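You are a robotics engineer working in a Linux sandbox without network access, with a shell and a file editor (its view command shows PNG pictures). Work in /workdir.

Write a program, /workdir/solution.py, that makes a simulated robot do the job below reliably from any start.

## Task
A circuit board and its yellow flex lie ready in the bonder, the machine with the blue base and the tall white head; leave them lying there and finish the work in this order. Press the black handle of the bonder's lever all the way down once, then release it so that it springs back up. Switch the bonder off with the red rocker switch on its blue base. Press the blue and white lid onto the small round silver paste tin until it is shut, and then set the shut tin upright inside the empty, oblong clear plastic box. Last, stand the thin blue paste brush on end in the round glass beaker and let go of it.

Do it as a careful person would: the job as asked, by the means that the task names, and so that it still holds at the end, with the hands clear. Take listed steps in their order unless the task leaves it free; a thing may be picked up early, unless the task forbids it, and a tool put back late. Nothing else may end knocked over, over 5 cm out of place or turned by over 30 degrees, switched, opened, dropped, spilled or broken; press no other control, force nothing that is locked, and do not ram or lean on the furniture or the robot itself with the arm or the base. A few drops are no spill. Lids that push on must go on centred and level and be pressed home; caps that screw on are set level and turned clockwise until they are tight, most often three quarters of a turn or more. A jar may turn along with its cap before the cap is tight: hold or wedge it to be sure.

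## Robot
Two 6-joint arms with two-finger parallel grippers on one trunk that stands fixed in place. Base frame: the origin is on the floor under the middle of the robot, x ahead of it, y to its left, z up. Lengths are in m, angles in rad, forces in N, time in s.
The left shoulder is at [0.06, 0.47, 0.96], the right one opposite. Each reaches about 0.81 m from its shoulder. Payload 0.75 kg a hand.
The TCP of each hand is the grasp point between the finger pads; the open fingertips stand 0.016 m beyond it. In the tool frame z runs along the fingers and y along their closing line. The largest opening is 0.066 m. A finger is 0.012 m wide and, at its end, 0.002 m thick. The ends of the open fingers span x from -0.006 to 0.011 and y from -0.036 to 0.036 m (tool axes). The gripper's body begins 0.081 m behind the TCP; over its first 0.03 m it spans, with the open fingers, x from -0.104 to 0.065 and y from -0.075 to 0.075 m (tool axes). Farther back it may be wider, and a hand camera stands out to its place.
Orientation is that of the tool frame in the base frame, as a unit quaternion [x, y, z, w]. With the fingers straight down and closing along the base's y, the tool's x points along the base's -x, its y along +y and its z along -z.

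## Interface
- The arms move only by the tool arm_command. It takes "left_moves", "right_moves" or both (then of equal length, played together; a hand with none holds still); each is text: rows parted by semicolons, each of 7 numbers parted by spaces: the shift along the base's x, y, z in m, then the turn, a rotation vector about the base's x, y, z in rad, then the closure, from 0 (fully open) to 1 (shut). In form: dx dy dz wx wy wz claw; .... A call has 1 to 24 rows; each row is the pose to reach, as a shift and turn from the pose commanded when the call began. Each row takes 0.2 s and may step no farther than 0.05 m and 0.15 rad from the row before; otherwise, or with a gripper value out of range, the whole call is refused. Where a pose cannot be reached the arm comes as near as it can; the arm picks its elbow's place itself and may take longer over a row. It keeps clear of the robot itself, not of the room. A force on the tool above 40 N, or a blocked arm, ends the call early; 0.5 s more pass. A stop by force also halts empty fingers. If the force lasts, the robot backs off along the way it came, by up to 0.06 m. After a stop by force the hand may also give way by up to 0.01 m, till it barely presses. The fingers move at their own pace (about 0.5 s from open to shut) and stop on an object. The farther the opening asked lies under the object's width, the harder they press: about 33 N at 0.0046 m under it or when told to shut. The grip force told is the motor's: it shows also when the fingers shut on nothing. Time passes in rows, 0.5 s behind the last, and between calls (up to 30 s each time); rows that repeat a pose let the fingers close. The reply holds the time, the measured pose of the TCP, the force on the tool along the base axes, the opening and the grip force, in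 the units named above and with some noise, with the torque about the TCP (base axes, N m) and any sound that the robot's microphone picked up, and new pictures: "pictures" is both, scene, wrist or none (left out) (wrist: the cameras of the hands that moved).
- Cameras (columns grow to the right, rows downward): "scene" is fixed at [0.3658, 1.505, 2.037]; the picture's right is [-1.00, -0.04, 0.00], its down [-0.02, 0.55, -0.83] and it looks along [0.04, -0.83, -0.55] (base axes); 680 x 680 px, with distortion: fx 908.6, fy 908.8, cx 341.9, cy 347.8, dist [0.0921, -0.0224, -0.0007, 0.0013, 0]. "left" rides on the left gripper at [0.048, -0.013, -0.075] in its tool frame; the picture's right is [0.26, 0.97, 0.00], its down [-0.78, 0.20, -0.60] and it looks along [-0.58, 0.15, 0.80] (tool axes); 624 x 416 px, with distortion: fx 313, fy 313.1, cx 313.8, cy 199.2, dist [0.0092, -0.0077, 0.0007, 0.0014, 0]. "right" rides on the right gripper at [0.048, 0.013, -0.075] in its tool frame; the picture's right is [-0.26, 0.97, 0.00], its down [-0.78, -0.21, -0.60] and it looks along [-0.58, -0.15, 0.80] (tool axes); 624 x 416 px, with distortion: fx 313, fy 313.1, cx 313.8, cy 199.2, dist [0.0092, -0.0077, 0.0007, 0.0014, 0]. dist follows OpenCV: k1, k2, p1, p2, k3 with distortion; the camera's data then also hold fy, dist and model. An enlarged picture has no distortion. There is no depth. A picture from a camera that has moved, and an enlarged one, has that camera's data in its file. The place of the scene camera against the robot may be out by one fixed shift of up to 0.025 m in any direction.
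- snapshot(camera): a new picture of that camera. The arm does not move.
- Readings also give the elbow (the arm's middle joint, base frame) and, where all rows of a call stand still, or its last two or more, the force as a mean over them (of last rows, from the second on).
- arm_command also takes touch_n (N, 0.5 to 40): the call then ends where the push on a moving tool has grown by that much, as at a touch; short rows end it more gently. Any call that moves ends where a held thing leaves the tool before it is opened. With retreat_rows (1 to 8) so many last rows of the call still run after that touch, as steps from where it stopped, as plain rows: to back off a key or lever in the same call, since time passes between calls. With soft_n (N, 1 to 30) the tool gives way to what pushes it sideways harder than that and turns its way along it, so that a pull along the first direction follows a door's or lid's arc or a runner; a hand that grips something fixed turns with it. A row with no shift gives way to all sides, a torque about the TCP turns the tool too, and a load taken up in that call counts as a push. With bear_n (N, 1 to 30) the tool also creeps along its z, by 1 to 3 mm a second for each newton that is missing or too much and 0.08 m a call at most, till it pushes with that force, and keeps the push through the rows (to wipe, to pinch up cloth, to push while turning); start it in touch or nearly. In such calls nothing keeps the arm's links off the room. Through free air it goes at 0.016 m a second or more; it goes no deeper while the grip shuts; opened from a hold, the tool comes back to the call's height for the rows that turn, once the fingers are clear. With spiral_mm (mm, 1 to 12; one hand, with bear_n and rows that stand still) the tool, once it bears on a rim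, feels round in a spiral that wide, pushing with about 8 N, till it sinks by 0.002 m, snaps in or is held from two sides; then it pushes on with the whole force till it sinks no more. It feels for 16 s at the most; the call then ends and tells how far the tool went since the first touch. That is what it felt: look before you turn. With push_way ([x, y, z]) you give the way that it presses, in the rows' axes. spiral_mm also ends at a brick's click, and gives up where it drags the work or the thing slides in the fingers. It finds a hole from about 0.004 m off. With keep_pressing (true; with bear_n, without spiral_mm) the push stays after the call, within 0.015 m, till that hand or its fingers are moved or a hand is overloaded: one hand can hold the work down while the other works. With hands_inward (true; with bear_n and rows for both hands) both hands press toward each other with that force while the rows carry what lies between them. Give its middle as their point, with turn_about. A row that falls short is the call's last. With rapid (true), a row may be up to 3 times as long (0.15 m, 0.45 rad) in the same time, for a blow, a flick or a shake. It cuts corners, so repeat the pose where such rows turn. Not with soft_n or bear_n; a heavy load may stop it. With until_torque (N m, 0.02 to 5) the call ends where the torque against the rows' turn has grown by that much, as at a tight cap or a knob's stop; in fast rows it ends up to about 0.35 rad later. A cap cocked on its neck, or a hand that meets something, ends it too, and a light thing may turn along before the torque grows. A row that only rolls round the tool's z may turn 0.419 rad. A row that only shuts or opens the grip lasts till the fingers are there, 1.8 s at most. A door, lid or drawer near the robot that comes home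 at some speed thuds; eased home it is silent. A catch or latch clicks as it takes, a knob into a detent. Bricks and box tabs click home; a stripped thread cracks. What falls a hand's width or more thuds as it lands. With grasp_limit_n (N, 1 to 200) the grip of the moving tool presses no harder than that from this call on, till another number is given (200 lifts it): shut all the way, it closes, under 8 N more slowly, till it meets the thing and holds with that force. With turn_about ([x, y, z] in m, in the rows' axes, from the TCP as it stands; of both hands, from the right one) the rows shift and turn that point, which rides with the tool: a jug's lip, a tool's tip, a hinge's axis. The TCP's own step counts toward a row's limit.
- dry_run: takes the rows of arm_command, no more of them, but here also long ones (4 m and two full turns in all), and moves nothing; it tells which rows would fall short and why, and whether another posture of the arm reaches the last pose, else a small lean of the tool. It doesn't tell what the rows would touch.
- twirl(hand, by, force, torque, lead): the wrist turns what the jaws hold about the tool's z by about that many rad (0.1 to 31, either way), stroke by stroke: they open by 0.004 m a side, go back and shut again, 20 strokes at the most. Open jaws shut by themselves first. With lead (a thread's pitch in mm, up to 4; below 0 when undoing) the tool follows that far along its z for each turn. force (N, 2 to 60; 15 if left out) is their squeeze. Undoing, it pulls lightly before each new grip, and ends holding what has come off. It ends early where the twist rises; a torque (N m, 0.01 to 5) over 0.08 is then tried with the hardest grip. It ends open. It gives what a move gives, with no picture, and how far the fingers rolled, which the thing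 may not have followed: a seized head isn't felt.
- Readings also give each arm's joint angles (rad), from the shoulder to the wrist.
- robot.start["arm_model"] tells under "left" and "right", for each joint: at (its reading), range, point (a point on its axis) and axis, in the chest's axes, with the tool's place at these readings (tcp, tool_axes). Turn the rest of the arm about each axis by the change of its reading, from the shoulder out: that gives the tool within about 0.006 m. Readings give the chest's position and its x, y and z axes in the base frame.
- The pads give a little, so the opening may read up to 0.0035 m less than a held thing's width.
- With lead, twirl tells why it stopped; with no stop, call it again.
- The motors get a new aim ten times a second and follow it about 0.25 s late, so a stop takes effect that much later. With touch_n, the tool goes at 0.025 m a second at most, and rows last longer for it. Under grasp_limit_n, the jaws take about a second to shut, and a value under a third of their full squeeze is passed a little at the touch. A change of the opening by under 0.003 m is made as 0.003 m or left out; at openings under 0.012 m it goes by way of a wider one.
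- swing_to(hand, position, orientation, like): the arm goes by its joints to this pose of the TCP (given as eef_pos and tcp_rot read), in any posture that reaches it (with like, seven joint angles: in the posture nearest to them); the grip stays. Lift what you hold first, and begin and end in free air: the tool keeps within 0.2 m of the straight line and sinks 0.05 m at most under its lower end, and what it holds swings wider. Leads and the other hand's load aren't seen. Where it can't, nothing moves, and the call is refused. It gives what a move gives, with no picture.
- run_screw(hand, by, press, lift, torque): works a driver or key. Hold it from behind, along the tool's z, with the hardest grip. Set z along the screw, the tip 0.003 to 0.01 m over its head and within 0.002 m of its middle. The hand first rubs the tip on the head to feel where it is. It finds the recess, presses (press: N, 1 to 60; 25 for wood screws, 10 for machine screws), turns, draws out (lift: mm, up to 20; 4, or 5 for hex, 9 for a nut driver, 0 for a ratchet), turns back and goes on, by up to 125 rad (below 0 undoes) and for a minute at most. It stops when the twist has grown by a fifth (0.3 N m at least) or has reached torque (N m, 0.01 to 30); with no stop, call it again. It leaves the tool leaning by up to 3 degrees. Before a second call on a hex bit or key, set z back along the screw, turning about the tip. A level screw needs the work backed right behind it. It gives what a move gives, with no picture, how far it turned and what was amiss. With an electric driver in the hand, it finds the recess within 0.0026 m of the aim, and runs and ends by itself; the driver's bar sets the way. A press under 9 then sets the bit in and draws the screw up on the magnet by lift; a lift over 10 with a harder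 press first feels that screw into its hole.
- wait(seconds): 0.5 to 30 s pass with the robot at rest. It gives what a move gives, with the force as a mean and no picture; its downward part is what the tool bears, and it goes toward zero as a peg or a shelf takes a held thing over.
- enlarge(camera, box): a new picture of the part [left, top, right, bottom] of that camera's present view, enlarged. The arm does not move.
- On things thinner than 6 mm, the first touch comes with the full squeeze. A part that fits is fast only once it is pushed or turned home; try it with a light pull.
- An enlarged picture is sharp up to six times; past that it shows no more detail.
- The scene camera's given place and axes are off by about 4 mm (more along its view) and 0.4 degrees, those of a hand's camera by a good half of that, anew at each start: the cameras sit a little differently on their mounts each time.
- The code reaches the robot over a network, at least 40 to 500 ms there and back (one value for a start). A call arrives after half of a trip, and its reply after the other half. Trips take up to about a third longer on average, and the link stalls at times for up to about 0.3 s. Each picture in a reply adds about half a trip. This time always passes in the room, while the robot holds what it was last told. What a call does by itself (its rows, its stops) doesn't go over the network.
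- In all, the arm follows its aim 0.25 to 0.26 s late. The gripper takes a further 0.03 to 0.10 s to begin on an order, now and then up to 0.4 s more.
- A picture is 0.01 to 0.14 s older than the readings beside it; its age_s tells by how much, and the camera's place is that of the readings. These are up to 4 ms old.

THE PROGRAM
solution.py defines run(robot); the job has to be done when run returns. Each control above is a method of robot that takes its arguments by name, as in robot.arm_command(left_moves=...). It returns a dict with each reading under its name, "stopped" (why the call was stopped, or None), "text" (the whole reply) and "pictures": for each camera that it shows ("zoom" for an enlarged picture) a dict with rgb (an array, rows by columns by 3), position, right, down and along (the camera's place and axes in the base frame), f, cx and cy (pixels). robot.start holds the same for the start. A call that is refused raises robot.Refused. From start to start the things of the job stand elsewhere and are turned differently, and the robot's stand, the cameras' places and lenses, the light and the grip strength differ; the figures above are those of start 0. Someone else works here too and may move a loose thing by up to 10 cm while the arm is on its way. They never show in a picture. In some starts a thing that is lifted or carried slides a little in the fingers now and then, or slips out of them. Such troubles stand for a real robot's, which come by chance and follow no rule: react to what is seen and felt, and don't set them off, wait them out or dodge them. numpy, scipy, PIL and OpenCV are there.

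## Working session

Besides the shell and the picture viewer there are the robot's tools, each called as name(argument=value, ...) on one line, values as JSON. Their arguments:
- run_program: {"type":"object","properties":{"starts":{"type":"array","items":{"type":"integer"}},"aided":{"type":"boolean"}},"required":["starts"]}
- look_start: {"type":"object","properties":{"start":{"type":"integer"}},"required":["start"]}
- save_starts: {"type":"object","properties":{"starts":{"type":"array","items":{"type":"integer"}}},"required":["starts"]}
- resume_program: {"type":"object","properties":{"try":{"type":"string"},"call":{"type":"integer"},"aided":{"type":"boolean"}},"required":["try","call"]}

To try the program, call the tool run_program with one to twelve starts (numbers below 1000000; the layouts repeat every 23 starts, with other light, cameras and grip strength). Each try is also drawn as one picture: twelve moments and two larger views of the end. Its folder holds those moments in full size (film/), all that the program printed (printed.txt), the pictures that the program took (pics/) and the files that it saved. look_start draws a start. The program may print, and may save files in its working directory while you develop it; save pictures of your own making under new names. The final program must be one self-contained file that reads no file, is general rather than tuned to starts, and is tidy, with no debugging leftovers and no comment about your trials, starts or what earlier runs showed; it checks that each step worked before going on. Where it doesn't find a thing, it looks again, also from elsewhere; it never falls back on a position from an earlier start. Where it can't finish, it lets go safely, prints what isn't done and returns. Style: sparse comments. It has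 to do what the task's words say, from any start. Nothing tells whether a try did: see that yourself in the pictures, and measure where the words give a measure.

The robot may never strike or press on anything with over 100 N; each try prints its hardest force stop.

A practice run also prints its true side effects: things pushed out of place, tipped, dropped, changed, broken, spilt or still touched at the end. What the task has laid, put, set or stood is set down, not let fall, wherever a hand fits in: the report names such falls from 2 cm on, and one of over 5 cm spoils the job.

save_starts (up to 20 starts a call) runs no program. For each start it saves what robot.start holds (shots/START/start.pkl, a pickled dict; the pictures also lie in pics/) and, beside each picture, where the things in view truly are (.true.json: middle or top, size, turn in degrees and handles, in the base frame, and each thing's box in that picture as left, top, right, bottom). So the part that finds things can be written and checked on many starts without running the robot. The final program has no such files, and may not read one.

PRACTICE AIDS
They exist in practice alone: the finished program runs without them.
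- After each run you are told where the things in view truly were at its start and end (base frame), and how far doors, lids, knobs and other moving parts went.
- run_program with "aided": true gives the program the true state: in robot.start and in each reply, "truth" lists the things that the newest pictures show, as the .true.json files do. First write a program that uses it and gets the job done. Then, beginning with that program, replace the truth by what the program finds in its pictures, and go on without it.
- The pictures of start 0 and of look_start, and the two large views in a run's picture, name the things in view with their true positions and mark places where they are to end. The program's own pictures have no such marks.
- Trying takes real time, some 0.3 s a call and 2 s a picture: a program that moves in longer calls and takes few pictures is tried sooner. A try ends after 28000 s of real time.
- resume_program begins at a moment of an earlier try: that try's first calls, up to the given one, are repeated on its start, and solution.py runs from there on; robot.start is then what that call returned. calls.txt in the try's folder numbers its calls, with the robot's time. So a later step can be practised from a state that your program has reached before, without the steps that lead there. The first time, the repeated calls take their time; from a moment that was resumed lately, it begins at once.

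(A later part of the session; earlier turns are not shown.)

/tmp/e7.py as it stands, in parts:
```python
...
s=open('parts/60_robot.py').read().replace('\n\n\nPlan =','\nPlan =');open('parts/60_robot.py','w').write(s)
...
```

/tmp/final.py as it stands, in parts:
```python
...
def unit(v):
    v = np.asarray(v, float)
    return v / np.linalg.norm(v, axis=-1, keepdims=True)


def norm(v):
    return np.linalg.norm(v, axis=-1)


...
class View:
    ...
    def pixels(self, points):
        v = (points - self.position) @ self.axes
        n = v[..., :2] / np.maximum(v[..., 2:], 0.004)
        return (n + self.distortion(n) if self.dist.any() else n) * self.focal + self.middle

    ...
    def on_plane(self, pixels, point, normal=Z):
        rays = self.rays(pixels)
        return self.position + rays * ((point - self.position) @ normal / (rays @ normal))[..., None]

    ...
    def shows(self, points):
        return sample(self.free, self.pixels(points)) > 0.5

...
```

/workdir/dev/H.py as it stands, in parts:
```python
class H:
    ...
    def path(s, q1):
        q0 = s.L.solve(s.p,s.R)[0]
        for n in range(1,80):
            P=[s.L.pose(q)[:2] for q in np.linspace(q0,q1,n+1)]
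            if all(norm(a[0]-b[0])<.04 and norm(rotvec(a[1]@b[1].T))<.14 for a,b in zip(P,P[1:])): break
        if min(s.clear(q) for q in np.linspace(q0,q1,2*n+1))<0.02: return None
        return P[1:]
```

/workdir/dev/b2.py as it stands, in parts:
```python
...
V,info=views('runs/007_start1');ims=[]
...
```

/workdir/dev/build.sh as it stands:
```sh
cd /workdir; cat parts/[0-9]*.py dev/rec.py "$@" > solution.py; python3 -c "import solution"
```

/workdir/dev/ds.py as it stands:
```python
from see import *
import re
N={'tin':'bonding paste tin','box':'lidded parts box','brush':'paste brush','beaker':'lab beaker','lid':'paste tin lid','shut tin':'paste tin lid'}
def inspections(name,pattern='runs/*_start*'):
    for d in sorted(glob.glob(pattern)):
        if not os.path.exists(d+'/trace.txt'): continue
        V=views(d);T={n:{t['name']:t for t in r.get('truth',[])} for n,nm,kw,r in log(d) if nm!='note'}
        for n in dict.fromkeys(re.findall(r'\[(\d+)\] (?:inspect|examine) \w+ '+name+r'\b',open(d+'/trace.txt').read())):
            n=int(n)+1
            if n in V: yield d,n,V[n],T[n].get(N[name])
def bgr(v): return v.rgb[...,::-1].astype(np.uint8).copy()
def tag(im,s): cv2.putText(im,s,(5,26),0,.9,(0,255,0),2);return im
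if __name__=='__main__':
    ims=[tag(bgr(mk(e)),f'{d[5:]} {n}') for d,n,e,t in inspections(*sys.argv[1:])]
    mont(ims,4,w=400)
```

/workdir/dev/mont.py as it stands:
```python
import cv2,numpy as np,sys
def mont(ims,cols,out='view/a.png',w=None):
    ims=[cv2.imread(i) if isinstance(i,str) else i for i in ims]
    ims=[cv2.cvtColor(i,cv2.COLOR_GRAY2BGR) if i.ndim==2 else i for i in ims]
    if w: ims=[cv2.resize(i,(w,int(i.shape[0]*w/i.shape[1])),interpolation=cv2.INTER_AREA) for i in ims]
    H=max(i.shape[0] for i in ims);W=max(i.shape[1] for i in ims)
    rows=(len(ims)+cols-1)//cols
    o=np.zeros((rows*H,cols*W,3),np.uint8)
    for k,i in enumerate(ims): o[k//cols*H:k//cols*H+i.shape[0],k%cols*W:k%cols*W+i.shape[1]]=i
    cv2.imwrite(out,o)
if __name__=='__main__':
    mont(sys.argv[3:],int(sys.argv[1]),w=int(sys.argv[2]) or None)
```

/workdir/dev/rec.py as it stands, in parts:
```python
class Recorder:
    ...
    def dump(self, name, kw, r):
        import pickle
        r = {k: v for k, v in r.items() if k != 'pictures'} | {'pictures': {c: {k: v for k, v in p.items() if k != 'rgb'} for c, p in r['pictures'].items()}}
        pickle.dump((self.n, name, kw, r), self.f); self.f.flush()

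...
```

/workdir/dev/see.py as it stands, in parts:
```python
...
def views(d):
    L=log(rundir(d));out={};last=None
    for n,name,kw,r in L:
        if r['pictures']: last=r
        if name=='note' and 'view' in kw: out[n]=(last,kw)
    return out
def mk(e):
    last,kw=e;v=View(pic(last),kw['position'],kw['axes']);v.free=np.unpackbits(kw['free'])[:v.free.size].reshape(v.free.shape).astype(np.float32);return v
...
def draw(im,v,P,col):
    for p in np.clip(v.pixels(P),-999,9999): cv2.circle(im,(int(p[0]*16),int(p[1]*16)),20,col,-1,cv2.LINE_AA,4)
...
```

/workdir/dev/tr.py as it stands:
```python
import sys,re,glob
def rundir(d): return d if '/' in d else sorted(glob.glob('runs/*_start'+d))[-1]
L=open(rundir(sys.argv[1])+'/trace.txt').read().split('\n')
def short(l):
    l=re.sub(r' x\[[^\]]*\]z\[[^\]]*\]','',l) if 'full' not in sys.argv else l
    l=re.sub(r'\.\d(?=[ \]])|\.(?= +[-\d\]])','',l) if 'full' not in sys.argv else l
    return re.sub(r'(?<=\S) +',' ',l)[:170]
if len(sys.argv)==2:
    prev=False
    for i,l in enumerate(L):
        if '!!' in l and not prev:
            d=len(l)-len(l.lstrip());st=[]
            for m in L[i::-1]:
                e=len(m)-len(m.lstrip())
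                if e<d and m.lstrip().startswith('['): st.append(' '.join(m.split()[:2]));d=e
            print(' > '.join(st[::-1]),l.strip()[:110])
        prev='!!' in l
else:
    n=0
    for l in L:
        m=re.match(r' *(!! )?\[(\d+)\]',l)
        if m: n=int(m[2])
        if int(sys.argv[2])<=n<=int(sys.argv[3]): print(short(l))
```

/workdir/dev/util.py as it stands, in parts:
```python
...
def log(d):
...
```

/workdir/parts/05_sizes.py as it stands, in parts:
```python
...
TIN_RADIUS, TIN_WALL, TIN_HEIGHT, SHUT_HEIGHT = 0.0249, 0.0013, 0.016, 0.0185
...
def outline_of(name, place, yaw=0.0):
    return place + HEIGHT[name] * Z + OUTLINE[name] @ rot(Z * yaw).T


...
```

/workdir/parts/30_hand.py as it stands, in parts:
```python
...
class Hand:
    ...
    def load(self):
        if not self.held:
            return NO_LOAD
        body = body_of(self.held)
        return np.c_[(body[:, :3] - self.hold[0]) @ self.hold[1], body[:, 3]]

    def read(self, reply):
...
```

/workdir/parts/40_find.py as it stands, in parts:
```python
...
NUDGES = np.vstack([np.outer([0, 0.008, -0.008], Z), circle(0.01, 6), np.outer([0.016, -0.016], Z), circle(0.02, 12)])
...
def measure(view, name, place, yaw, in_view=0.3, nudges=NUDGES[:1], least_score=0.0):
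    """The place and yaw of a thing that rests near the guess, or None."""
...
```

View /workdir/view/a.png

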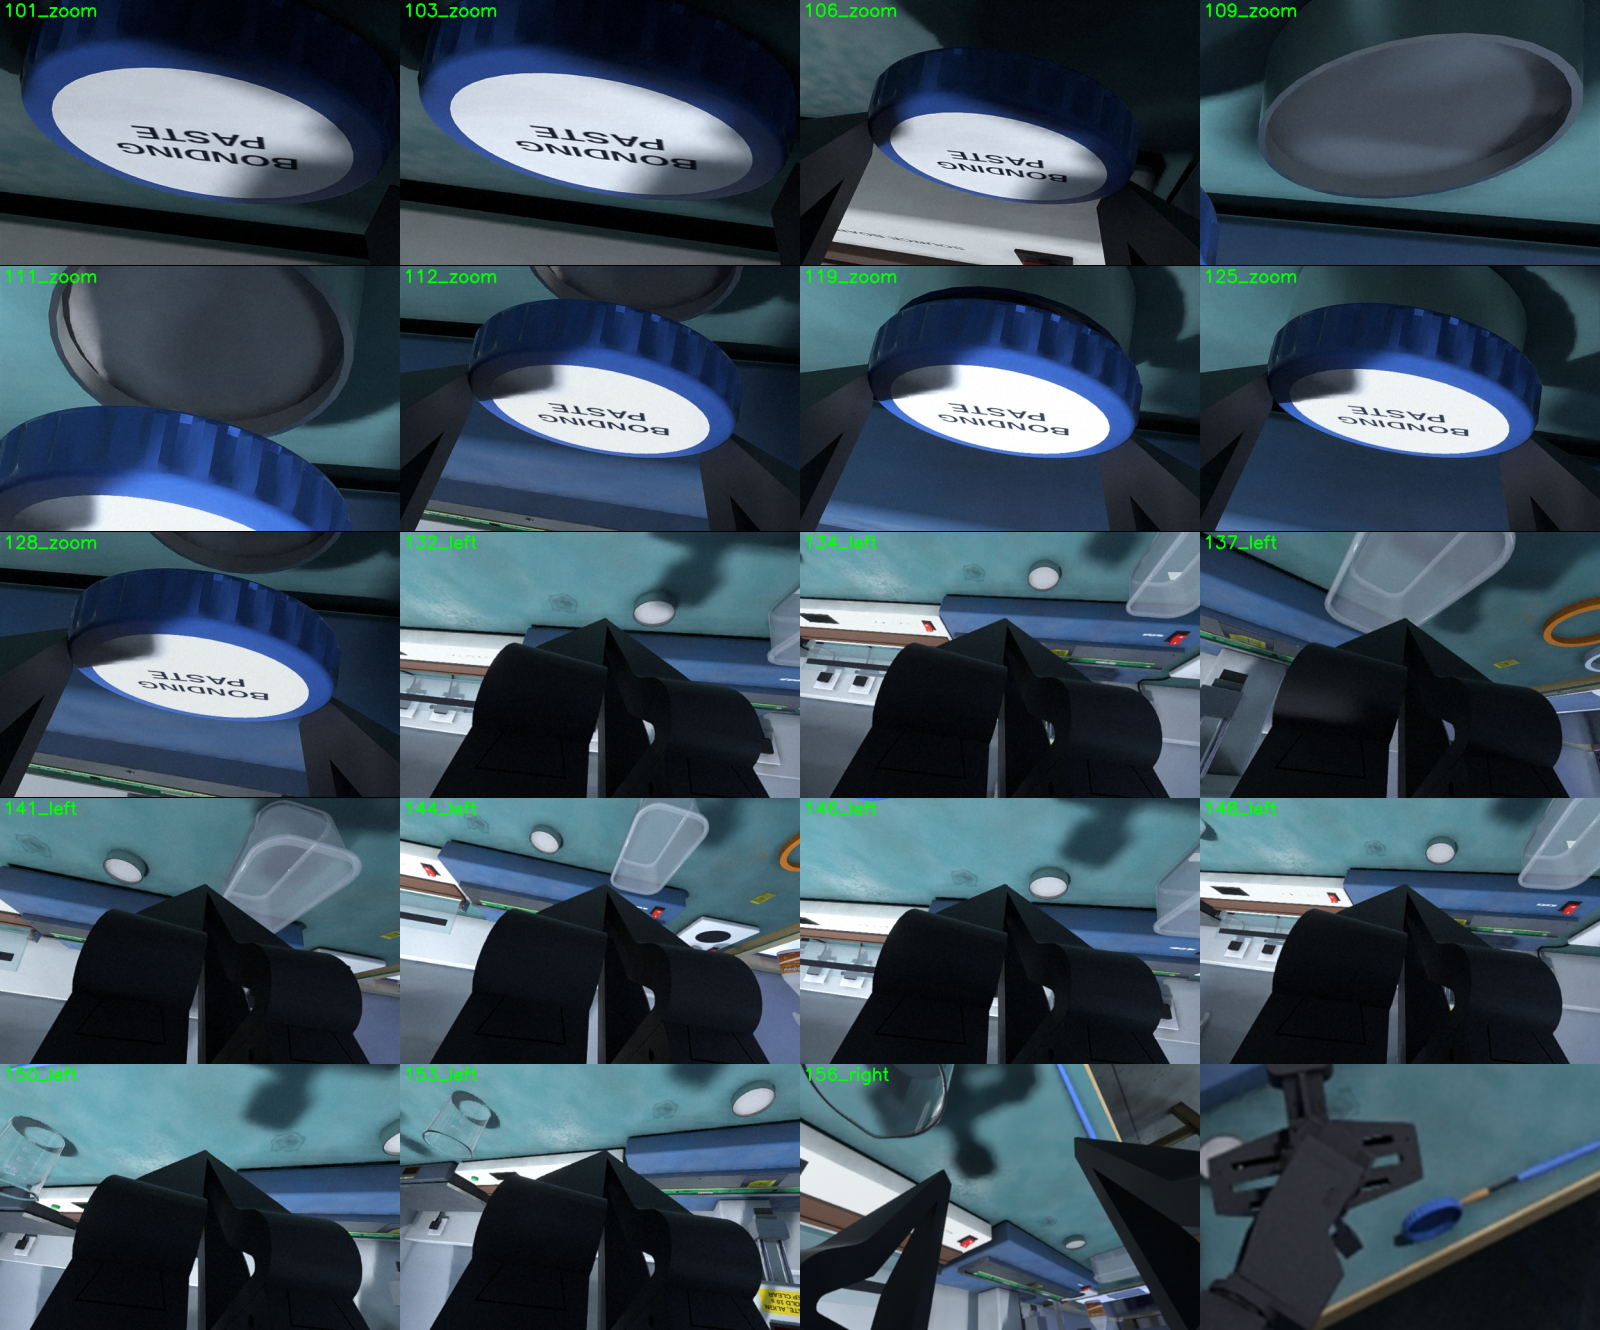

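```bash
cd /workdir && sh dev/build.sh dev/trace.py && cat dev/press.py; grep -c "press_home" runs/0[23]*/trace.txt | grep -v ":1$"; ls runs/034_start500042/pics | grep png | tr '\n' ' '
```

```text
from ds import *
for d in sorted(glob.glob(sys.argv[1])):
    if not os.path.exists(d+'/trace.txt'): continue
    L=[e for e in log(d) if e[1]!='note']
    for n,side in re.findall(r'\[(\d+)\] press_home (\w+)',open(d+'/trace.txt').read()):
        n=int(n);T=lambda k:{t['name']:t for t in L[k][3].get('truth',[])}
        def rel(k):
            t=T(k)
            return (np.subtract(t['paste tin lid']['centre'],t['bonding paste tin']['centre'])*1000,t['paste tin lid'].get('tilt')) if 'paste tin lid' in t and 'bonding paste tin' in t else None
        out=[];k=n+1
        while k<len(L) and k<n+12 and (L[k][1]=='arm_command'):
            r=L[k][3];out.append('%.1f/%d%s'%((r[side+'_eef_pos'][2]-L[n+1][3][side+'_eef_pos'][2])*1000,r[side+'_contact_force'][2],'S' if r.get('heard') else ''));k+=1
        print(d[5:],n,side[0],rel(n),rel(n+1),*out,rel(k))
runs/026_start303/trace.txt:3
runs/026_start310/trace.txt:2
runs/027_start316/trace.txt:3
runs/032_start23009/trace.txt:0
runs/033_start23012/trace.txt:2
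000_left.png 000_right.png 000_scene.png 001_scene.png 003_right.png 005_right.png 008_right.png 010_right.png 013_right.png 015_right.png 018_right.png 020_right.png 024_left.png 026_left.png 029_left.png 031_left.png 034_left.png 036_left.png 039_left.png 041_left.png 045_left.png 061_left.png 066_zoom.png 076_zoom.png 077_scene.png 079_left.png 080_zoom.png 083_left.png 084_zoom.png 086_left.png 087_zoom.png 091_left.png 092_zoom.png 094_zoom.png 097_zoom.png 099_zoom.png 102_zoom.png 105_zoom.png 107_zoom.png 108_zoom.png 110_zoom.png 117_zoom.png 120_zoom.png 123_zoom.png 125_zoom.png 126_zoom.png 128_zoom.png 136_zoom.png 139_zoom.png 142_zoom.png 144_zoom.png 145_zoom.png 147_zoom.png 155_zoom.png 170_left.png 171_zoom.png 174_left.png 175_zoom.png 177_zoom.png 182_zoom.png 184_zoom.png 187_zoom.png 189_zoom.png 192_zoom.png 193_zoom.png 196_zoom.png 204_zoom.png 208_zoom.png 210_zoom.png 212_zoom.png 213_zoom.png 215_zoom.png 225_zoom.png 232_left.png 233_zoom.png 236_left.png 237_zoom.png 239_zoom.png 241_zoom.png 243_zoom.png 248_left.png 249_zoom.png 251_left.png 252_zoom.png 254_left.png 255_zoom.png 258_left.png 259_zoom.png 261_zoom.png 264_zoom.png 266_zoom.png 269_zoom.png 270_left.png 272_zoom.png 273_zoom.png 283_zoom.png 284_zoom.png 287_right.png 288_zoom.png 292_left.png 293_zoom.png 298_right.png 299_zoom.png 301_zoom.png 310_zoom.png 319_zoom.png 320_zoom.png 323_zoom.png 324_zoom.png 328_zoom.png 329_zoom.png 
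```

run_program(starts=[500028,500042], aided=true)

```text
start 500028: the program ran to its end; ended at 322 s after 192 calls; force stops 0; side effects: none; picture: runs/035_start500028/film.png
truly, at the start (base frame, m): bonder lever middle [0.588, 0.165, 1.205], turned to -0.0 degrees (shut 0.0, open 62.0); bonder heater switch middle [0.575, 0.44, 0.906], turned to 9.0 degrees (shut -9.0, open 9.0); bonding paste tin middle [0.491, 0.2, 0.858], turned -88.0 degrees; chip box top [0.435, 0.368, 0.854], turned 178.0 degrees; paste brush middle [0.347, -0.079, 0.855], turned 87.0 degrees; lab beaker middle [0.427, -0.263, 0.897], turned -158.0 degrees; lidded parts box middle [0.435, 0.368, 0.88], turned 178.0 degrees; heat tape roll middle [0.39, 0.61, 0.855], turned -90.0 degrees; test button middle [0.606, -0.425, 0.894], slid to -0.0 (shut 0.0, open 0.003); clear tape roll middle [0.39, 0.73, 0.856], turned -90.0 degrees; curled end of the flex middle [0.512, 0.651, 0.851], turned to 1.3 degrees (shut 0.0, open 80.0); middle of the flex middle [0.525, 0.65, 0.85], turned to 0.0 degrees (shut 0.0, open 80.0); driver flex middle [0.538, 0.649, 0.85], turned 175.0 degrees; bonder head middle [0.66, 0.25, 1.021], slid to 0.0 (shut 0.0, open 0.043)
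truly, at the end (base frame, m): bonder lever middle [0.588, 0.165, 1.205], turned to -0.0 degrees (shut 0.0, open 62.0); bonder heater switch middle [0.575, 0.44, 0.906], turned to -9.0 degrees (shut -9.0, open 9.0); chip box top [0.435, 0.368, 0.854], turned 178.0 degrees; paste brush middle [0.43, -0.235, 0.95], turned 82.0 degrees; lab beaker middle [0.427, -0.263, 0.897], turned -158.0 degrees; lidded parts box middle [0.435, 0.368, 0.88], turned 178.0 degrees; paste tin lid middle [0.439, 0.365, 0.869], turned 178.0 degrees; heat tape roll middle [0.39, 0.61, 0.855], turned -90.0 degrees; test button middle [0.606, -0.425, 0.894], slid to -0.0 (shut 0.0, open 0.003); clear tape roll middle [0.39, 0.73, 0.856], turned -90.0 degrees; curled end of the flex middle [0.512, 0.651, 0.851], turned to 1.3 degrees (shut 0.0, open 80.0); middle of the flex middle [0.525, 0.65, 0.85], turned to 0.0 degrees (shut 0.0, open 80.0); driver flex middle [0.538, 0.649, 0.85], turned 175.0 degrees; bonder head middle [0.66, 0.25, 1.021], slid to 0.0 (shut 0.0, open 0.043)
truly, parts that move: bonder lever turns from 0 (shut) to 62 (open) degrees: -0 at the start, -0 to 62 on the way, -0 at the end; bonder heater switch turns from -9 (shut) to 9 (open) degrees: 9 at the start, -9 to 9 on the way, -9 at the end; test button slides from 0 (shut) to 3 (open) mm: -0 at the start, -0 to -0 on the way, -0 at the end; curled end of the flex turns from 0 (shut) to 80 (open) degrees: 1.3 at the start, 1.3 to 1.3 on the way, 1.3 at the end; middle of the flex turns from 0 (shut) to 80 (open) degrees: 0 at the start, 0 to 0 on the way, 0 at the end; bonder head slides from 0 (shut) to 43 (open) mm: 0 at the start, 0 to 43 on the way, 0 at the end; preheater dial turns from 0 (shut) to 270 (open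) degrees: 0 at the start, 0 to 0 on the way, 0 at the end; tester lid turns from 0 (shut) to 100 (open) degrees: 100 at the start, 100 to 100 on the way, 100 at the end
All steps are done.

start 500042: the program ran to its end; ended at 432 s after 257 calls; force stops 0; side effects: none; picture: runs/035_start500042/film.png
truly, at the start (base frame, m): bonder lever middle [0.538, 0.215, 1.205], turned to -0.0 degrees (shut 0.0, open 62.0); bonder heater switch middle [0.525, 0.49, 0.906], turned to 9.0 degrees (shut -9.0, open 9.0); bonding paste tin middle [0.425, 0.212, 0.858], turned -179.0 degrees; chip box top [0.401, 0.356, 0.854], turned -93.0 degrees; paste brush middle [0.311, 0.097, 0.855], turned -63.0 degrees; lab beaker middle [0.343, -0.219, 0.897], turned 157.0 degrees; lidded parts box middle [0.401, 0.356, 0.88], turned -93.0 degrees; heat tape roll middle [0.34, 0.66, 0.855], turned -90.0 degrees; test button middle [0.556, -0.375, 0.894], slid to -0.0 (shut 0.0, open 0.003); bonder head middle [0.61, 0.3, 1.021], slid to 0.0 (shut 0.0, open 0.043); hot bar middle [0.61, 0.3, 0.976], slid to -0.0 (shut 0.0, open 0.003); driver flex middle [0.592, 0.313, 0.913], turned -90.0 degrees; preheater dial middle [0.511, -0.7, 0.884], turned to 0.0 degrees (shut 0.0, open 270.0); middle of the flex middle [0.592, 0.3, 0.913], turned to 0.0 degrees (shut 0.0, open 80.0); clear tape roll middle [0.34, 0.78, 0.856], turned -90.0 degrees; job card middle [0.35, -0.78, 0.85], turned -87.0 degrees
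truly, at the end (base frame, m): bonder lever middle [0.538, 0.215, 1.205], turned to -0.0 degrees (shut 0.0, open 62.0); bonder heater switch middle [0.525, 0.49, 0.906], turned to -9.0 degrees (shut -9.0, open 9.0); bonding paste tin middle [0.404, 0.354, 0.862], turned -136.0 degrees; chip box top [0.402, 0.356, 0.854], turned -93.0 degrees; paste brush middle [0.346, -0.189, 0.951], turned 78.0 degrees; lab beaker middle [0.343, -0.219, 0.897], turned 157.0 degrees; lidded parts box middle [0.402, 0.356, 0.88], turned -93.0 degrees; paste tin lid middle [0.404, 0.354, 0.869], turned 66.0 degrees; heat tape roll middle [0.34, 0.66, 0.855], turned -90.0 degrees; test button middle [0.556, -0.375, 0.894], slid to -0.0 (shut 0.0, open 0.003); bonder head middle [0.61, 0.3, 1.021], slid to 0.0 (shut 0.0, open 0.043); hot bar middle [0.61, 0.3, 0.976], slid to -0.0 (shut 0.0, open 0.003); driver flex middle [0.592, 0.313, 0.913], turned -90.0 degrees; preheater dial middle [0.511, -0.7, 0.884], turned to 0.0 degrees (shut 0.0, open 270.0); middle of the flex middle [0.592, 0.3, 0.913], turned to 0.0 degrees (shut 0.0, open 80.0); bonder middle [0.633, 0.3, 1.03], turned -90.0 degrees
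truly, parts that move: bonder lever turns from 0 (shut) to 62 (open) degrees: -0 at the start, -0 to 62 on the way, -0 at the end; bonder heater switch turns from -9 (shut) to 9 (open) degrees: 9 at the start, -9 to 9 on the way, -9 at the end; test button slides from 0 (shut) to 3 (open) mm: -0 at the start, -0 to -0 on the way, -0 at the end; bonder head slides from 0 (shut) to 43 (open) mm: 0 at the start, 0 to 0 on the way, 0 at the end; hot bar slides from 0 (shut) to 3 (open) mm: -0 at the start, -0 to -0 on the way, -0 at the end; preheater dial turns from 0 (shut) to 270 (open) degrees: 0 at the start, 0 to 0 on the way, 0 at the end; middle of the flex turns from 0 (shut) to 80 (open) degrees: 0 at the start, 0 to 0 on the way, 0 at the end; tester lid turns from 0 (shut) to 100 (open) degrees: 100 at the start, 100 to 100 on the way, 100 at the end
Trouble: the lid does not go home
All steps are done.
```

```bash
cd /workdir && export PYTHONPATH=$PYTHONPATH:dev && python3 dev/press.py 'runs/035*'; ls -d runs/*start22 runs/*start21; python3 - <<'E'
from util import *
for d in ['runs/035_start500042','runs/035_start500028']+glob.glob('runs/*start22'):
    print(d)
    for n,name,kw,r in log(d):
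        if 38<=n<=51 and name!='note':
            T={t['name']:t for t in r.get('truth',[])}
            print(n,name,r.get('t'),[(k,T[k]['now']) for k in ('bonder lever','bonder head','hot bar') if k in T],r.get('left_contact_force'),r.get('heard'))
E
```

```text
035_start500028 99 l (array([ 0.,  0., 17.]), 1) (array([ 0.,  1., 12.]), 1) 0.0/0 -0.1/4 -5.6/5S -6.0/15 (array([0., 0., 7.]), 0)
035_start500042 93 l (array([ 3., -1., 17.]), 1) (array([ 3., -1., 12.]), 1) 0.0/0 -0.1/3 -0.4/9 -0.9/16 -1.1/22 (array([ 3., -1., 12.]), 1)
035_start500042 110 l (array([ 3.,  0., 17.]), 1) (array([ 3., -1., 13.]), 1) 0.0/1 -0.2/4 -0.4/10 -0.8/20 -4.9/21 -6.8/24 (array([0., 0., 8.]), 5)
035_start500042 127 l (array([ 3.,  0., 16.]), 1) (array([ 3.,  0., 12.]), 1) 0.0/3 -0.1/6 -0.9/13 -1.3/17 -1.8/25 -2.2/31 (array([ 3.,  0., 11.]), 4)
035_start500042 168 l (array([ 2.,  0., 15.]), 1) (array([ 2.,  0., 12.]), 1) 0.0/4 -0.2/9 -0.3/9 -0.7/15 -5.9/20S -5.8/17 (array([ 0., -1.,  7.]), 2)
runs/014_start21
runs/014_start22
runs/035_start500042
38 arm_command 75.9 [('bonder lever', -0.0)] [3.1, -7.4, 4.5] None
39 arm_command 78.6 [('bonder lever', -0.0)] [2.2, -3.9, 1.7] None
40 arm_command 84.1 [('bonder lever', 45.9)] [-1.4, -2.5, 7.6] None
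41 arm_command 85.0 [('bonder lever', 45.8)] [2.5, -8.9, 5.4] None
42 arm_command 89.7 [('bonder lever', 61.9)] [-0.6, -2.1, 12.0] thud
43 arm_command 90.9 [('bonder lever', 62.0)] [-7.2, 4.4, 15.8] None
44 arm_command 92.2 [('bonder lever', 62.0)] [-2.7, -1.7, 23.2] None
45 arm_command 93.7 [('bonder lever', 61.3)] [-3.1, -1.4, -0.2] None
46 arm_command 99.4 [('bonder lever', 8.2)] [-9.5, 10.2, -6.7] None
47 arm_command 102.2 [('bonder lever', -0.0)] [4.7, -5.9, 4.5] None
48 arm_command 104.1 [('bonder lever', -0.0)] [3.0, -6.1, 5.2] None
49 snapshot None [('bonder lever', -0.0)] None None
50 arm_command 110.4 [('bonder lever', -0.0)] [1.3, -1.2, 5.7] None
51 arm_command 112.3 [('bonder lever', -0.0)] [-5.8, -0.5, -4.0] None
runs/035_start500028
38 arm_command 77.5 [('bonder lever', -0.0), ('bonder head', 0.0)] [5.1, -11.9, 8.9] None
39 arm_command 80.0 [('bonder lever', -0.0), ('bonder head', 0.0)] [-5.4, 5.8, -6.0] None
40 arm_command 85.4 [('bonder lever', 46.4), ('bonder head', 0.0322)] [-1.8, -1.5, 7.8] None
41 arm_command 86.2 [('bonder lever', 46.5), ('bonder head', 0.0322)] [-0.1, -0.8, 0.0] None
42 arm_command 90.8 [('bonder lever', 62.0), ('bonder head', 0.043)] [-3.4, 0.7, 12.4] thud
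43 arm_command 92.0 [('bonder lever', 62.0), ('bonder head', 0.043)] [-0.1, -6.2, 19.1] None
44 arm_command 93.2 [('bonder lever', 62.0), ('bonder head', 0.043)] [-1.5, -1.5, 22.3] None
45 arm_command 94.5 [('bonder lever', 60.6), ('bonder head', 0.0421)] [-4.1, 1.9, -2.7] None
46 arm_command 99.9 [('bonder lever', 6.3), ('bonder head', 0.0044)] [-10.9, 13.0, -7.3] None
47 arm_command 102.3 [('bonder lever', -0.0), ('bonder head', 0.0)] [0.6, 2.3, -4.9] None
48 arm_command 104.1 [('bonder lever', -0.0), ('bonder head', 0.0)] [2.7, -1.3, 1.3] None
49 snapshot None [('bonder lever', -0.0), ('bonder head', 0.0)] None None
50 arm_command 110.3 [('bonder lever', -0.0), ('bonder head', 0.0)] [1.3, -1.1, 6.5] None
51 arm_command 112.0 [('bonder lever', -0.0), ('bonder head', 0.0)] [5.3, -0.9, 2.5] None
runs/014_start22
38 arm_command 82.8 [('bonder lever', -0.0), ('bonder head', 0.0), ('hot bar', -0.0)] [-2.2, 1.3, -5.4] None
39 arm_command 85.5 [('bonder lever', -0.0), ('bonder head', 0.0), ('hot bar', -0.0)] [-5.5, 8.8, -8.1] None
40 arm_command 91.0 [('bonder lever', 46.8), ('bonder head', 0.0324), ('hot bar', -0.0)] [-2.9, -2.2, 9.1] None
41 arm_command 92.0 [('bonder lever', 47.0), ('bonder head', 0.0326), ('hot bar', -0.0)] [-4.0, -0.1, -2.2] None
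42 arm_command 96.7 [('bonder lever', 62.0), ('bonder head', 0.043), ('hot bar', 0.0009)] [-4.4, 0.9, 14.0] thud
43 arm_command 98.0 [('bonder lever', 62.0), ('bonder head', 0.043), ('hot bar', 0.0009)] [-6.8, 1.2, 19.4] None
44 arm_command 99.3 [('bonder lever', 62.0), ('bonder head', 0.043), ('hot bar', 0.0009)] [-6.9, 1.4, 24.6] None
45 arm_command 100.9 [('bonder lever', 61.5), ('bonder head', 0.0426), ('hot bar', 0.0006)] [-3.7, 1.7, -1.0] None
46 arm_command 106.4 [('bonder lever', 6.9), ('bonder head', 0.0048), ('hot bar', -0.0)] [-8.2, 12.4, -7.3] None
47 arm_command 108.9 [('bonder lever', -0.0), ('bonder head', 0.0), ('hot bar', -0.0)] [6.0, -11.7, 8.5] None
48 arm_command 110.9 [('bonder lever', -0.0), ('bonder head', 0.0), ('hot bar', -0.0)] [1.5, -4.2, 1.5] None
49 snapshot None [('bonder lever', -0.0), ('bonder head', 0.0), ('hot bar', -0.0)] None None
50 arm_command 117.1 [('bonder lever', -0.0), ('bonder head', 0.0), ('hot bar', -0.0)] [0.3, -0.5, 6.1] None
51 arm_command 119.0 [('bonder lever', -0.0), ('bonder head', 0.0), ('hot bar', -0.0)] [-5.6, 0.7, -3.0] None
```

```bash
cd /workdir && export PYTHONPATH=$PYTHONPATH:dev && python3 dev/tr.py 500042 80 112 | cut -c1-190; python3 - <<'E'
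from see import *
d='500042';V=views(d)
ns=[n for n in V if 80<=n<=112];print(ns)
L={n:r for n,name,kw,r in log(rundir(d)) if name!='note'}
ims=[]
for n in ns[:9]:
    T={t['name']:t for t in L[n].get('truth',[])}
    print(n,[(k,T[k]['centre']) for k in ('paste tin lid','bonding paste tin') if k in T])
    v=mk(V[n]);im=v.rgb[...,::-1].astype(np.uint8).copy()
    nx=[m for m in V if m>n][0]
    draw(im,v,outline_of('tin',*V[nx][1]['things']['tin']),(0,0,255))
    cv2.putText(im,str(n),(5,22),0,.8,(0,255,0),2);ims.append(im)
mont(ims,3,w=520)
E
```

```text
   [80] examine left lid 0.200
    -> ([471 9 856 ] 0.031)
   [82] lift left 0.030
    -> None held ([472 9 882]) hold [ 1 0 19] 0.054 click
   -> None held ([472 9 882]) hold [ 1 0 19] 0.054 click
  -> left
 [83] remeasure left
  -> None held ([472 9 883]) hold [ 1 -0 18] 0.054 click
 [84] bring left tin .
  [84] beside_tin left (([427 209 903]) ([427 209 868]))
   -> q-0.83,0.69,0.89,0.44,1.60,-1.62 held ([472 9 883]) hold [ 1 -0 18] 0.054 click
  [84] travel left q-0.83,0.69,0.89,0.44,1.60,-1.62
   -> None held ([484 123 950]) hold [ 1 -0 18] 0.054 click
  [85] still_there left tin 0.600 0.025
   [85] inspect left tin 0.600
    [85] examine left tin 0.600
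     -> ([435 211 852] 0.031) held ([484 123 950]) hold [ 1 -0 18] 0.054 click
    -> ([435 211 852] 0.031) held ([484 123 950]) hold [ 1 -0 18] 0.054 click
   -> True held ([484 123 950]) hold [ 1 -0 18] 0.054 click
  [86] carry left (([435 211 897]) ([435 211 862]))
   [86] travel left q-0.78,0.38,1.60,0.47,1.22,-1.75
    -> None held ([434 211 898 ]) hold [ 1 -0 18] 0.054 click
   -> None held ([434 211 898 ]) hold [ 1 -0 18] 0.054 click
  [87] still_there left tin 0.150 0.005
   [87] inspect left tin 0.150
    [87] examine left tin 0.150
     -> ([432 211 852] 0.031) held ([434 211 898 ]) hold [ 1 -0 18] 0.054 click
    -> ([432 211 852] 0.031) held ([434 211 898 ]) hold [ 1 -0 18] 0.054 click
   -> True held ([434 211 898 ]) hold [ 1 -0 18] 0.054 click
  -> (([435 211 897]) ([435 211 862])) held ([434 211 898 ]) hold [ 1 -0 18] 0.054 click
 [88] line_up left [435 211 873] 0.001
  [88] remeasure left
   -> None held ([434 211 898 ]) hold [ 1 -0 18] 0.054 click
  [92] remeasure left
   -> None held ([434 211 873]) hold [ 1 -0 18] 0.054 click
  -> None held ([434 211 873]) hold [ 1 -0 18] 0.054 click
 [93] press_home left [435 211 862] 20
  [98] remeasure left
   -> None held ([434 211 867]) hold [ 1 -0 18] 0.054 
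  -> False held ([434 211 868]) hold [ 1 -0 18] 0.054 
 [101] remeasure left
  -> None held ([435 210 899 ]) hold [ 1 -0 18] 0.054 
 [102] bring left tin .
  [102] beside_tin left (([435 211 897]) ([435 211 862]))
   -> q-0.82,0.71,0.88,0.45,1.59,-1.62 held ([435 210 899 ]) hold [ 1 -0 18] 0.054 
  [102] travel left q-0.82,0.71,0.88,0.45,1.59,-1.62
   -> None held ([491 127 944]) hold [ 1 -0 18] 0.054 
  [103] still_there left tin 0.600 0.025
   [103] inspect left tin 0.600
    [103] examine left tin 0.600
     -> ([434 211 852] 0.031) held ([491 127 944]) hold [ 1 -0 18] 0.054 
    -> ([434 211 852] 0.031) held ([491 127 944]) hold [ 1 -0 18] 0.054 
   -> True held ([491 127 944]) hold [ 1 -0 18] 0.054 
  [104] carry left (([434 211 896]) ([434 211 861]))
   [104] travel left q-0.79,0.38,1.61,0.49,1.22,-1.77
    -> None held ([434 212 896]) hold [ 1 -0 18] 0.054 
   -> None held ([434 212 896]) hold [ 1 -0 18] 0.054 
  [105] still_there left tin 0.150 0.005
   [105] inspect left tin 0.150
    [105] examine left tin 0.150
     -> ([432 211 852] 0.031) held ([434 212 896]) hold [ 1 -0 18] 0.054 
    -> ([432 211 852] 0.031) held ([434 212 896]) hold [ 1 -0 18] 0.054 
   -> True held ([434 212 896]) hold [ 1 -0 18] 0.054 
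  -> (([434 211 896]) ([434 211 861])) held ([434 212 896]) hold [ 1 -0 18] 0.054 
 [106] line_up left [434 211 872] 0.001
  [106] remeasure left
   -> None held ([434 212 896]) hold [ 1 -0 18] 0.054 
  [109] remeasure left
   -> None held ([435 211 873]) hold [ 1 -0 18] 0.054 
  -> None held ([435 211 873]) hold [ 1 -0 18] 0.054 
 [110] press_home left [434 211 861] 25
[81, 84, 86, 88, 89, 93, 99, 102, 104, 106, 107, 110]
81 [('paste tin lid', [0.46, 0.01, 0.854]), ('bonding paste tin', [0.425, 0.212, 0.858])]
84 [('paste tin lid', [0.46, 0.01, 0.882]), ('bonding paste tin', [0.425, 0.212, 0.858])]
86 [('paste tin lid', [0.475, 0.123, 0.95]), ('bonding paste tin', [0.425, 0.212, 0.858])]
88 [('paste tin lid', [0.428, 0.211, 0.9]), ('bonding paste tin', [0.425, 0.212, 0.858])]
89 [('paste tin lid', [0.428, 0.211, 0.9]), ('bonding paste tin', [0.425, 0.212, 0.858])]
93 [('paste tin lid', [0.428, 0.211, 0.875]), ('bonding paste tin', [0.425, 0.212, 0.858])]
99 [('paste tin lid', [0.428, 0.211, 0.87]), ('bonding paste tin', [0.425, 0.212, 0.858])]
102 [('paste tin lid', [0.428, 0.211, 0.901]), ('bonding paste tin', [0.425, 0.212, 0.858])]
104 [('paste tin lid', [0.482, 0.127, 0.945]), ('bonding paste tin', [0.425, 0.212, 0.858])]
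```

View /workdir/view/a.png

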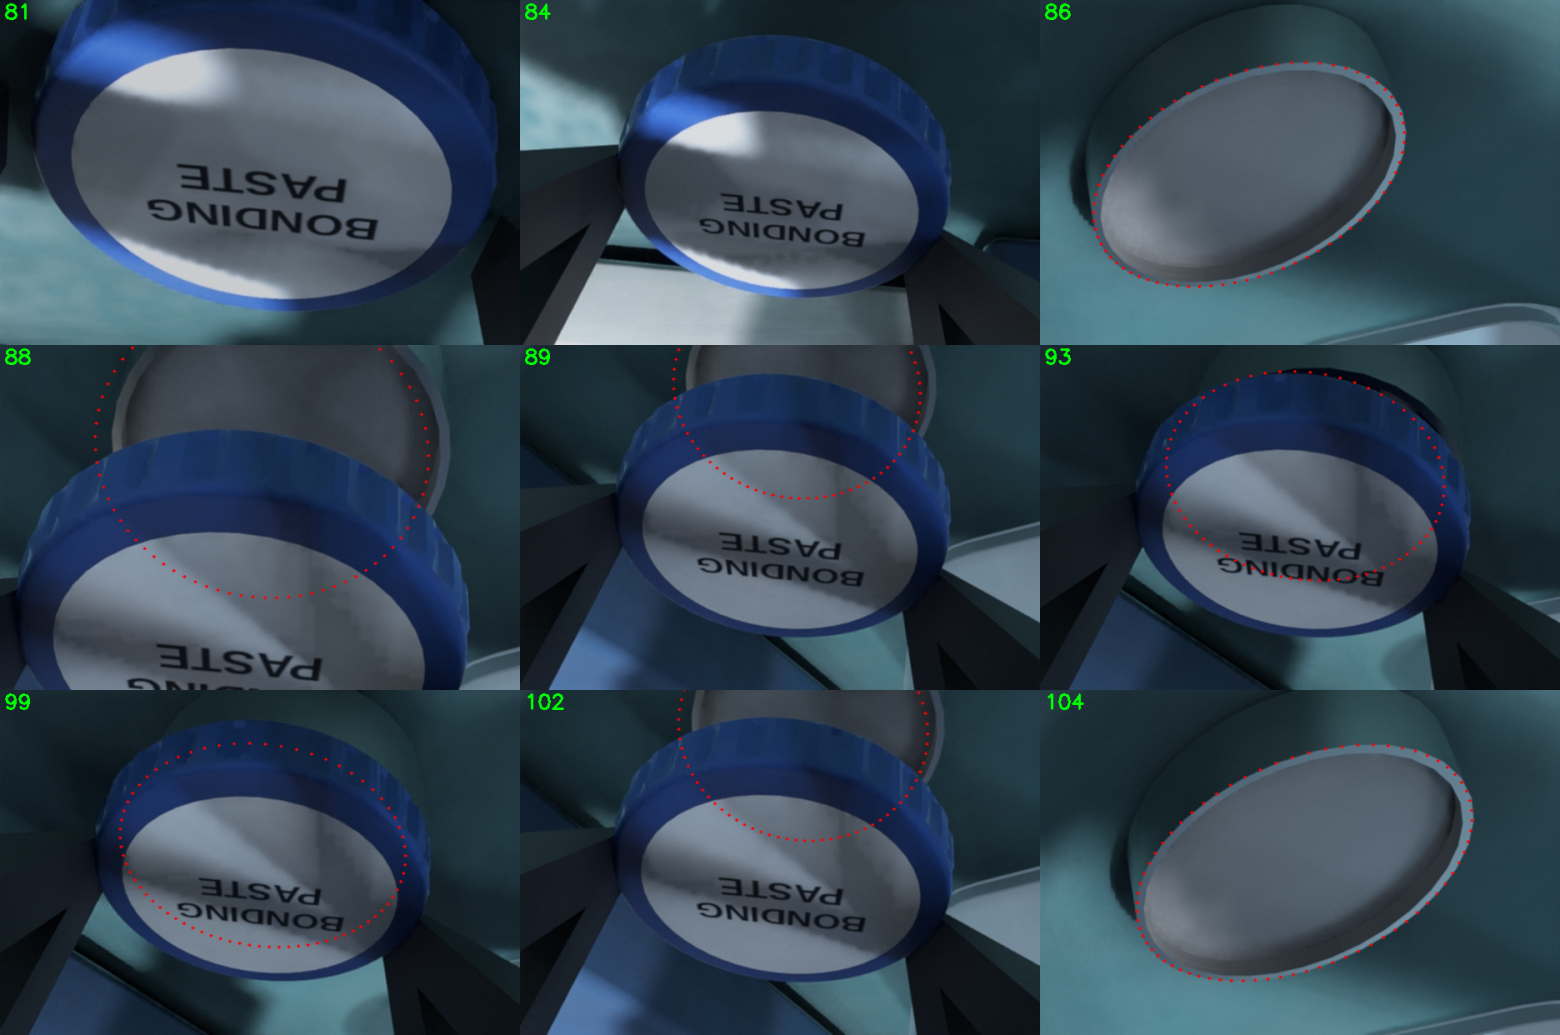

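```bash
cd /workdir && export PYTHONPATH=$PYTHONPATH:dev && cat > dev/t_align.py <<'E'
from see import *
import re
np.set_printoptions(precision=1,suppress=True,linewidth=200,formatter={'float':lambda x:'%4.1f'%x})
num=lambda s:np.array([float(x) for x in s.split()])/1000
R=[]
for d in sorted(glob.glob('runs/01[3-9]*')+glob.glob('runs/0[2-9]*')):
    if not os.path.exists(d+'/trace.txt'): continue
    T=open(d+'/trace.txt').read()
    ms=list(re.finditer(r'\[(\d+)\] press_home (\w+)',T))
    if not ms: continue
    V=views(d);L={n:r for n,name,kw,r in log(d) if name!='note'}
    for m in ms:
        n=int(m[1]);pre=T[:m.start()]
        ex=list(re.finditer(r'\[(\d+)\] examine \w+ tin ([\d.]+)\n\s*-> \(\[([^\]]*)\]',pre))[-2:]
        if len(ex)<2 or ex[0][2]!='0.600' or ex[1][2]!='0.150': continue
        lid=num(re.findall(r'held \(\[([^\]]*)\]',pre)[-1])
        post=re.search(r'-> (True|False) held \(\[([^\]]*)\]',T[m.end():])
        a,b=num(ex[0][3]),num(ex[1][3]);nb=int(ex[1][1])+1
        t={x['name']:np.array(x['centre']) for x in L[n].get('truth',[]) if 'centre' in x}
        true=lid+t['bonding paste tin']-t['paste tin lid']-.0035*Z if 'bonding paste tin' in t and 'paste tin lid' in t else None
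        v=mk(V[nb]);fw=unit((a-v.position)*[1,1,0]);F=np.array([fw,np.cross(Z,fw),Z])
        vis=v.shows(outline_of('tin',b)).mean()
        R.append((d,n,nb,a,b,true,F,post and post[1]))
        if true is not None or not post or post[1]=='False' or norm(b-a)>.002:
            print(d[5:].ljust(16),n,'vis%.2f'%vis,'b-a',F@(b-a)*1000,post and post[1],*(('a-t',F@(a-true)*1000,'b-t',F@(b-true)*1000) if true is not None else ('post-a',F@(num(post[2])-a-.0095*Z)*1000) if post else ()))
pickle.dump(R,open('view/align.pkl','wb'))
E=np.array([[r[6]@(r[k]-r[5])*1000 for k in (3,4)] for r in R if r[5] is not None]);print(len(R),len(E),E.mean(0),E.std(0))
D=np.array([r[6]@(r[4]-r[3])*1000 for r in R]);print(D.mean(0),D.std(0))
E
python3 dev/t_align.py
```

```text
014_start12      93 vis0.43 b-a [-0.4  0.6 -0.3] True a-t [ 0.3 -0.5  0.1] b-t [-0.2  0.1 -0.2]
014_start15      90 vis0.60 b-a [-0.6 -0.0  0.3] True a-t [ 0.3  0.4  0.0] b-t [-0.3  0.4  0.3]
014_start16      97 vis0.40 b-a [-0.1 -0.1 -0.3] True a-t [ 0.3  0.4 -0.3] b-t [ 0.2  0.3 -0.6]
014_start18      95 vis0.43 b-a [-0.3  0.4  0.3] True a-t [-0.5 -0.2 -0.4] b-t [-0.8  0.2 -0.1]
014_start19      87 vis0.35 b-a [ 0.7 -0.5 -0.9] False a-t [-1.1  0.5  0.7] b-t [-0.4 -0.0 -0.2]
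014_start19      113 vis0.28 b-a [ 0.1 -0.6 -1.1] True a-t [-0.7  1.4  0.4] b-t [-0.5  0.8 -0.7]
014_start20      106 vis0.47 b-a [-0.6  0.2 -0.1] True a-t [-0.6  0.1 -0.2] b-t [-1.2  0.3 -0.3]
014_start21      105 vis0.65 b-a [ 0.0  0.0  0.1] True a-t [ 0.7 -0.8 -0.8] b-t [ 0.7 -0.8 -0.7]
014_start22      109 vis0.24 b-a [ 0.1 -0.1  0.7] False a-t [-0.7  1.7 -0.5] b-t [-0.6  1.6  0.2]
014_start22      134 vis0.21 b-a [-0.0 -0.3  0.4] False a-t [-1.2  1.6 -0.3] b-t [-1.2  1.3  0.1]
014_start22      160 vis0.24 b-a [ 0.4  0.0  0.2] True a-t [-1.1  1.7  0.3] b-t [-0.7  1.7  0.5]
014_start8       103 vis0.51 b-a [ 0.5  1.0 -0.3] True a-t [-0.3 -0.2  0.5] b-t [ 0.2  0.8  0.2]
015_start101     91 vis0.44 b-a [-0.3 -0.1  0.4] True a-t [-0.1  0.7 -1.1] b-t [-0.4  0.6 -0.7]
015_start102     112 vis0.36 b-a [ 0.3  0.8 -2.0] True a-t [ 0.0 -0.7  0.8] b-t [ 0.3  0.1 -1.2]
015_start92      92 vis0.51 b-a [-0.2 -0.5  0.3] True a-t [-0.2  0.4 -0.6] b-t [-0.4 -0.1 -0.3]
015_start93      94 vis0.51 b-a [ 0.4 -0.3 -0.3] True a-t [-1.3  0.3  0.2] b-t [-0.9  0.1 -0.1]
015_start94      97 vis0.44 b-a [-1.5 -0.6  0.6] True a-t [ 1.4  0.7 -1.3] b-t [-0.1  0.2 -0.7]
015_start95      91 vis0.38 b-a [-0.5 -0.2  0.8] True a-t [ 0.5  0.2 -0.4] b-t [-0.0  0.0  0.4]
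015_start96      96 vis0.72 b-a [-0.3  0.4  0.9] True a-t [ 0.2 -0.3 -0.8] b-t [-0.1  0.1  0.1]
015_start97      90 vis0.61 b-a [-0.9 -0.6  0.8] True a-t [ 1.6  0.1 -0.4] b-t [ 0.6 -0.5  0.4]
015_start98      88 vis0.28 b-a [-1.0  0.7 -0.4] True a-t [ 0.9 -1.1  0.4] b-t [-0.1 -0.4  0.0]
015_start99      90 vis0.51 b-a [-0.2  0.1  0.1] True a-t [-0.2  0.1 -0.8] b-t [-0.4  0.2 -0.7]
016_start230     89 vis0.54 b-a [-0.6 -0.5  0.3] False post-a [ 1.3  1.2  7.1]
016_start234     144 vis0.18 b-a [-1.1  2.6  7.1] True post-a [-2.2  3.2  7.1]
019_start240     105 vis0.35 b-a [-1.6  0.9  1.3] True post-a [ 0.8 -3.1  1.9]
026_start303     92 vis0.53 b-a [-0.2  1.0 -0.4] False post-a [-0.3 -0.5  5.3]
026_start303     114 vis0.57 b-a [-0.3  1.1 -0.2] False post-a [-0.4  0.8  2.7]
026_start310     95 vis0.50 b-a [ 1.0  0.3 -0.2] False post-a [ 0.1  2.4  4.1]
027_start316     89 vis0.56 b-a [ 0.8 -1.1 -0.3] False post-a [-2.2  1.2  4.4]
027_start316     119 vis0.58 b-a [ 0.9 -1.1 -0.5] False post-a [-0.4 -1.1  7.1]
029_start330     113 vis0.69 b-a [ 1.1  1.3 -1.1] True post-a [-0.8  1.4  0.2]
032_start23010   97 vis0.25 b-a [-0.9 -0.4  3.2] True post-a [-0.2 -1.8  1.3]
033_start23012   89 vis0.51 b-a [-0.1  1.4 -0.5] False post-a [-0.2  0.7  4.6]
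035_start500028  99 vis0.49 b-a [ 0.1  0.0  0.1] True a-t [-0.5  0.2 -0.6] b-t [-0.4  0.2 -0.5]
035_start500042  93 vis0.26 b-a [-1.2  2.7 -0.1] False a-t [ 0.9 -3.6 -0.2] b-t [-0.3 -0.8 -0.3]
035_start500042  110 vis0.26 b-a [-1.0  2.3  0.1] False a-t [ 1.5 -2.0 -0.4] b-t [ 0.5  0.3 -0.3]
035_start500042  127 vis0.31 b-a [-1.8  2.0  0.0] False a-t [ 1.8 -2.8 -0.8] b-t [ 0.0 -0.8 -0.8]
035_start500042  168 vis0.32 b-a [-1.1  1.8  0.5] True a-t [ 1.7 -1.5 -1.5] b-t [ 0.6  0.3 -1.0]
129 27 [[ 0.1 -0.1 -0.3]
 [-0.2  0.2 -0.3]] [[ 0.9  1.2  0.6]
 [ 0.5  0.6  0.4]]
[-0.2  0.3  0.1] [ 0.6  0.7  0.9]
```

```bash
cd /workdir && export PYTHONPATH=$PYTHONPATH:dev && cat > dev/t_align2.py <<'E'
from see import *
np.set_printoptions(precision=1,suppress=True,linewidth=200,formatter={'float':lambda x:'%5.2f'%x})
R=pickle.load(open('view/align.pkl','rb'));E=[];D=[]
for d,n,nb,a,b,true,F,ok in R:
    V=views(d);v=mk(V[nb])
    f=measure(v,'tin',a,0.,.15,NUDGES)
    if not f: print(d,'none');continue
    b=f[0];top=TIN_HEIGHT*Z
    c=v.on_plane(v.pixels(b+top),a+top)-top
    vis=v.shows(outline_of('tin',b)).mean()
    D.append([F@(x-a)*1000 for x in (b,c)])
    if norm(b-a)>.0018 or norm(c-a)>.0018: print(d[5:],n,'%.2f'%vis,ok,*D[-1])
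    if true is not None: E.append([F@(x-true)*1000 for x in (a,b,c,(b+c)/2,.25*a+.75*b)])
E=np.array(E);print(np.sqrt((E**2).mean(0)));print(np.std(D,0))
E
python3 dev/t_align2.py
```

```text
runs/016_start234 none
019_start240 105 0.35 True [-1.21  0.86 -1.17] [-1.52  0.85  0.00]
019_start257 131 0.24 True [-0.55  1.62  0.70] [-0.12  1.63  0.00]
026_start308 130 0.68 True [ 1.13  0.74  1.11] [ 2.55  0.76  0.00]
027_start312 89 0.50 True [-0.54 -0.66 -1.14] [-1.97 -0.65  0.00]
027_start316 166 0.36 True [ 0.74 -1.33  0.67] [ 1.42 -1.34  0.00]
029_start330 113 0.69 True [ 1.08  1.24 -1.18] [-0.48  1.22  0.00]
032_start23010 97 0.25 True [-0.76 -0.32  2.48] [ 0.11 -0.32  0.00]
033_start23014 93 0.54 True [-0.84  0.78 -0.67] [-1.73  0.77  0.00]
035_start500042 93 0.26 False [-1.26  2.77  0.06] [-1.22  2.77  0.00]
035_start500042 110 0.26 False [-0.98  2.28  0.17] [-0.85  2.28  0.00]
035_start500042 127 0.31 False [-1.84  2.03  0.04] [-1.81  2.03  0.00]
035_start500042 168 0.31 True [-1.18  1.79  0.70] [-0.75  1.80  0.00]
[[ 0.92  1.24  0.65]
 [ 0.56  0.66  0.46]
 [ 0.78  0.66  0.65]
 [ 0.63  0.66  0.49]
 [ 0.59  0.74  0.46]]
[[ 0.57  0.67  0.58]
 [ 0.74  0.67  0.00]]
```

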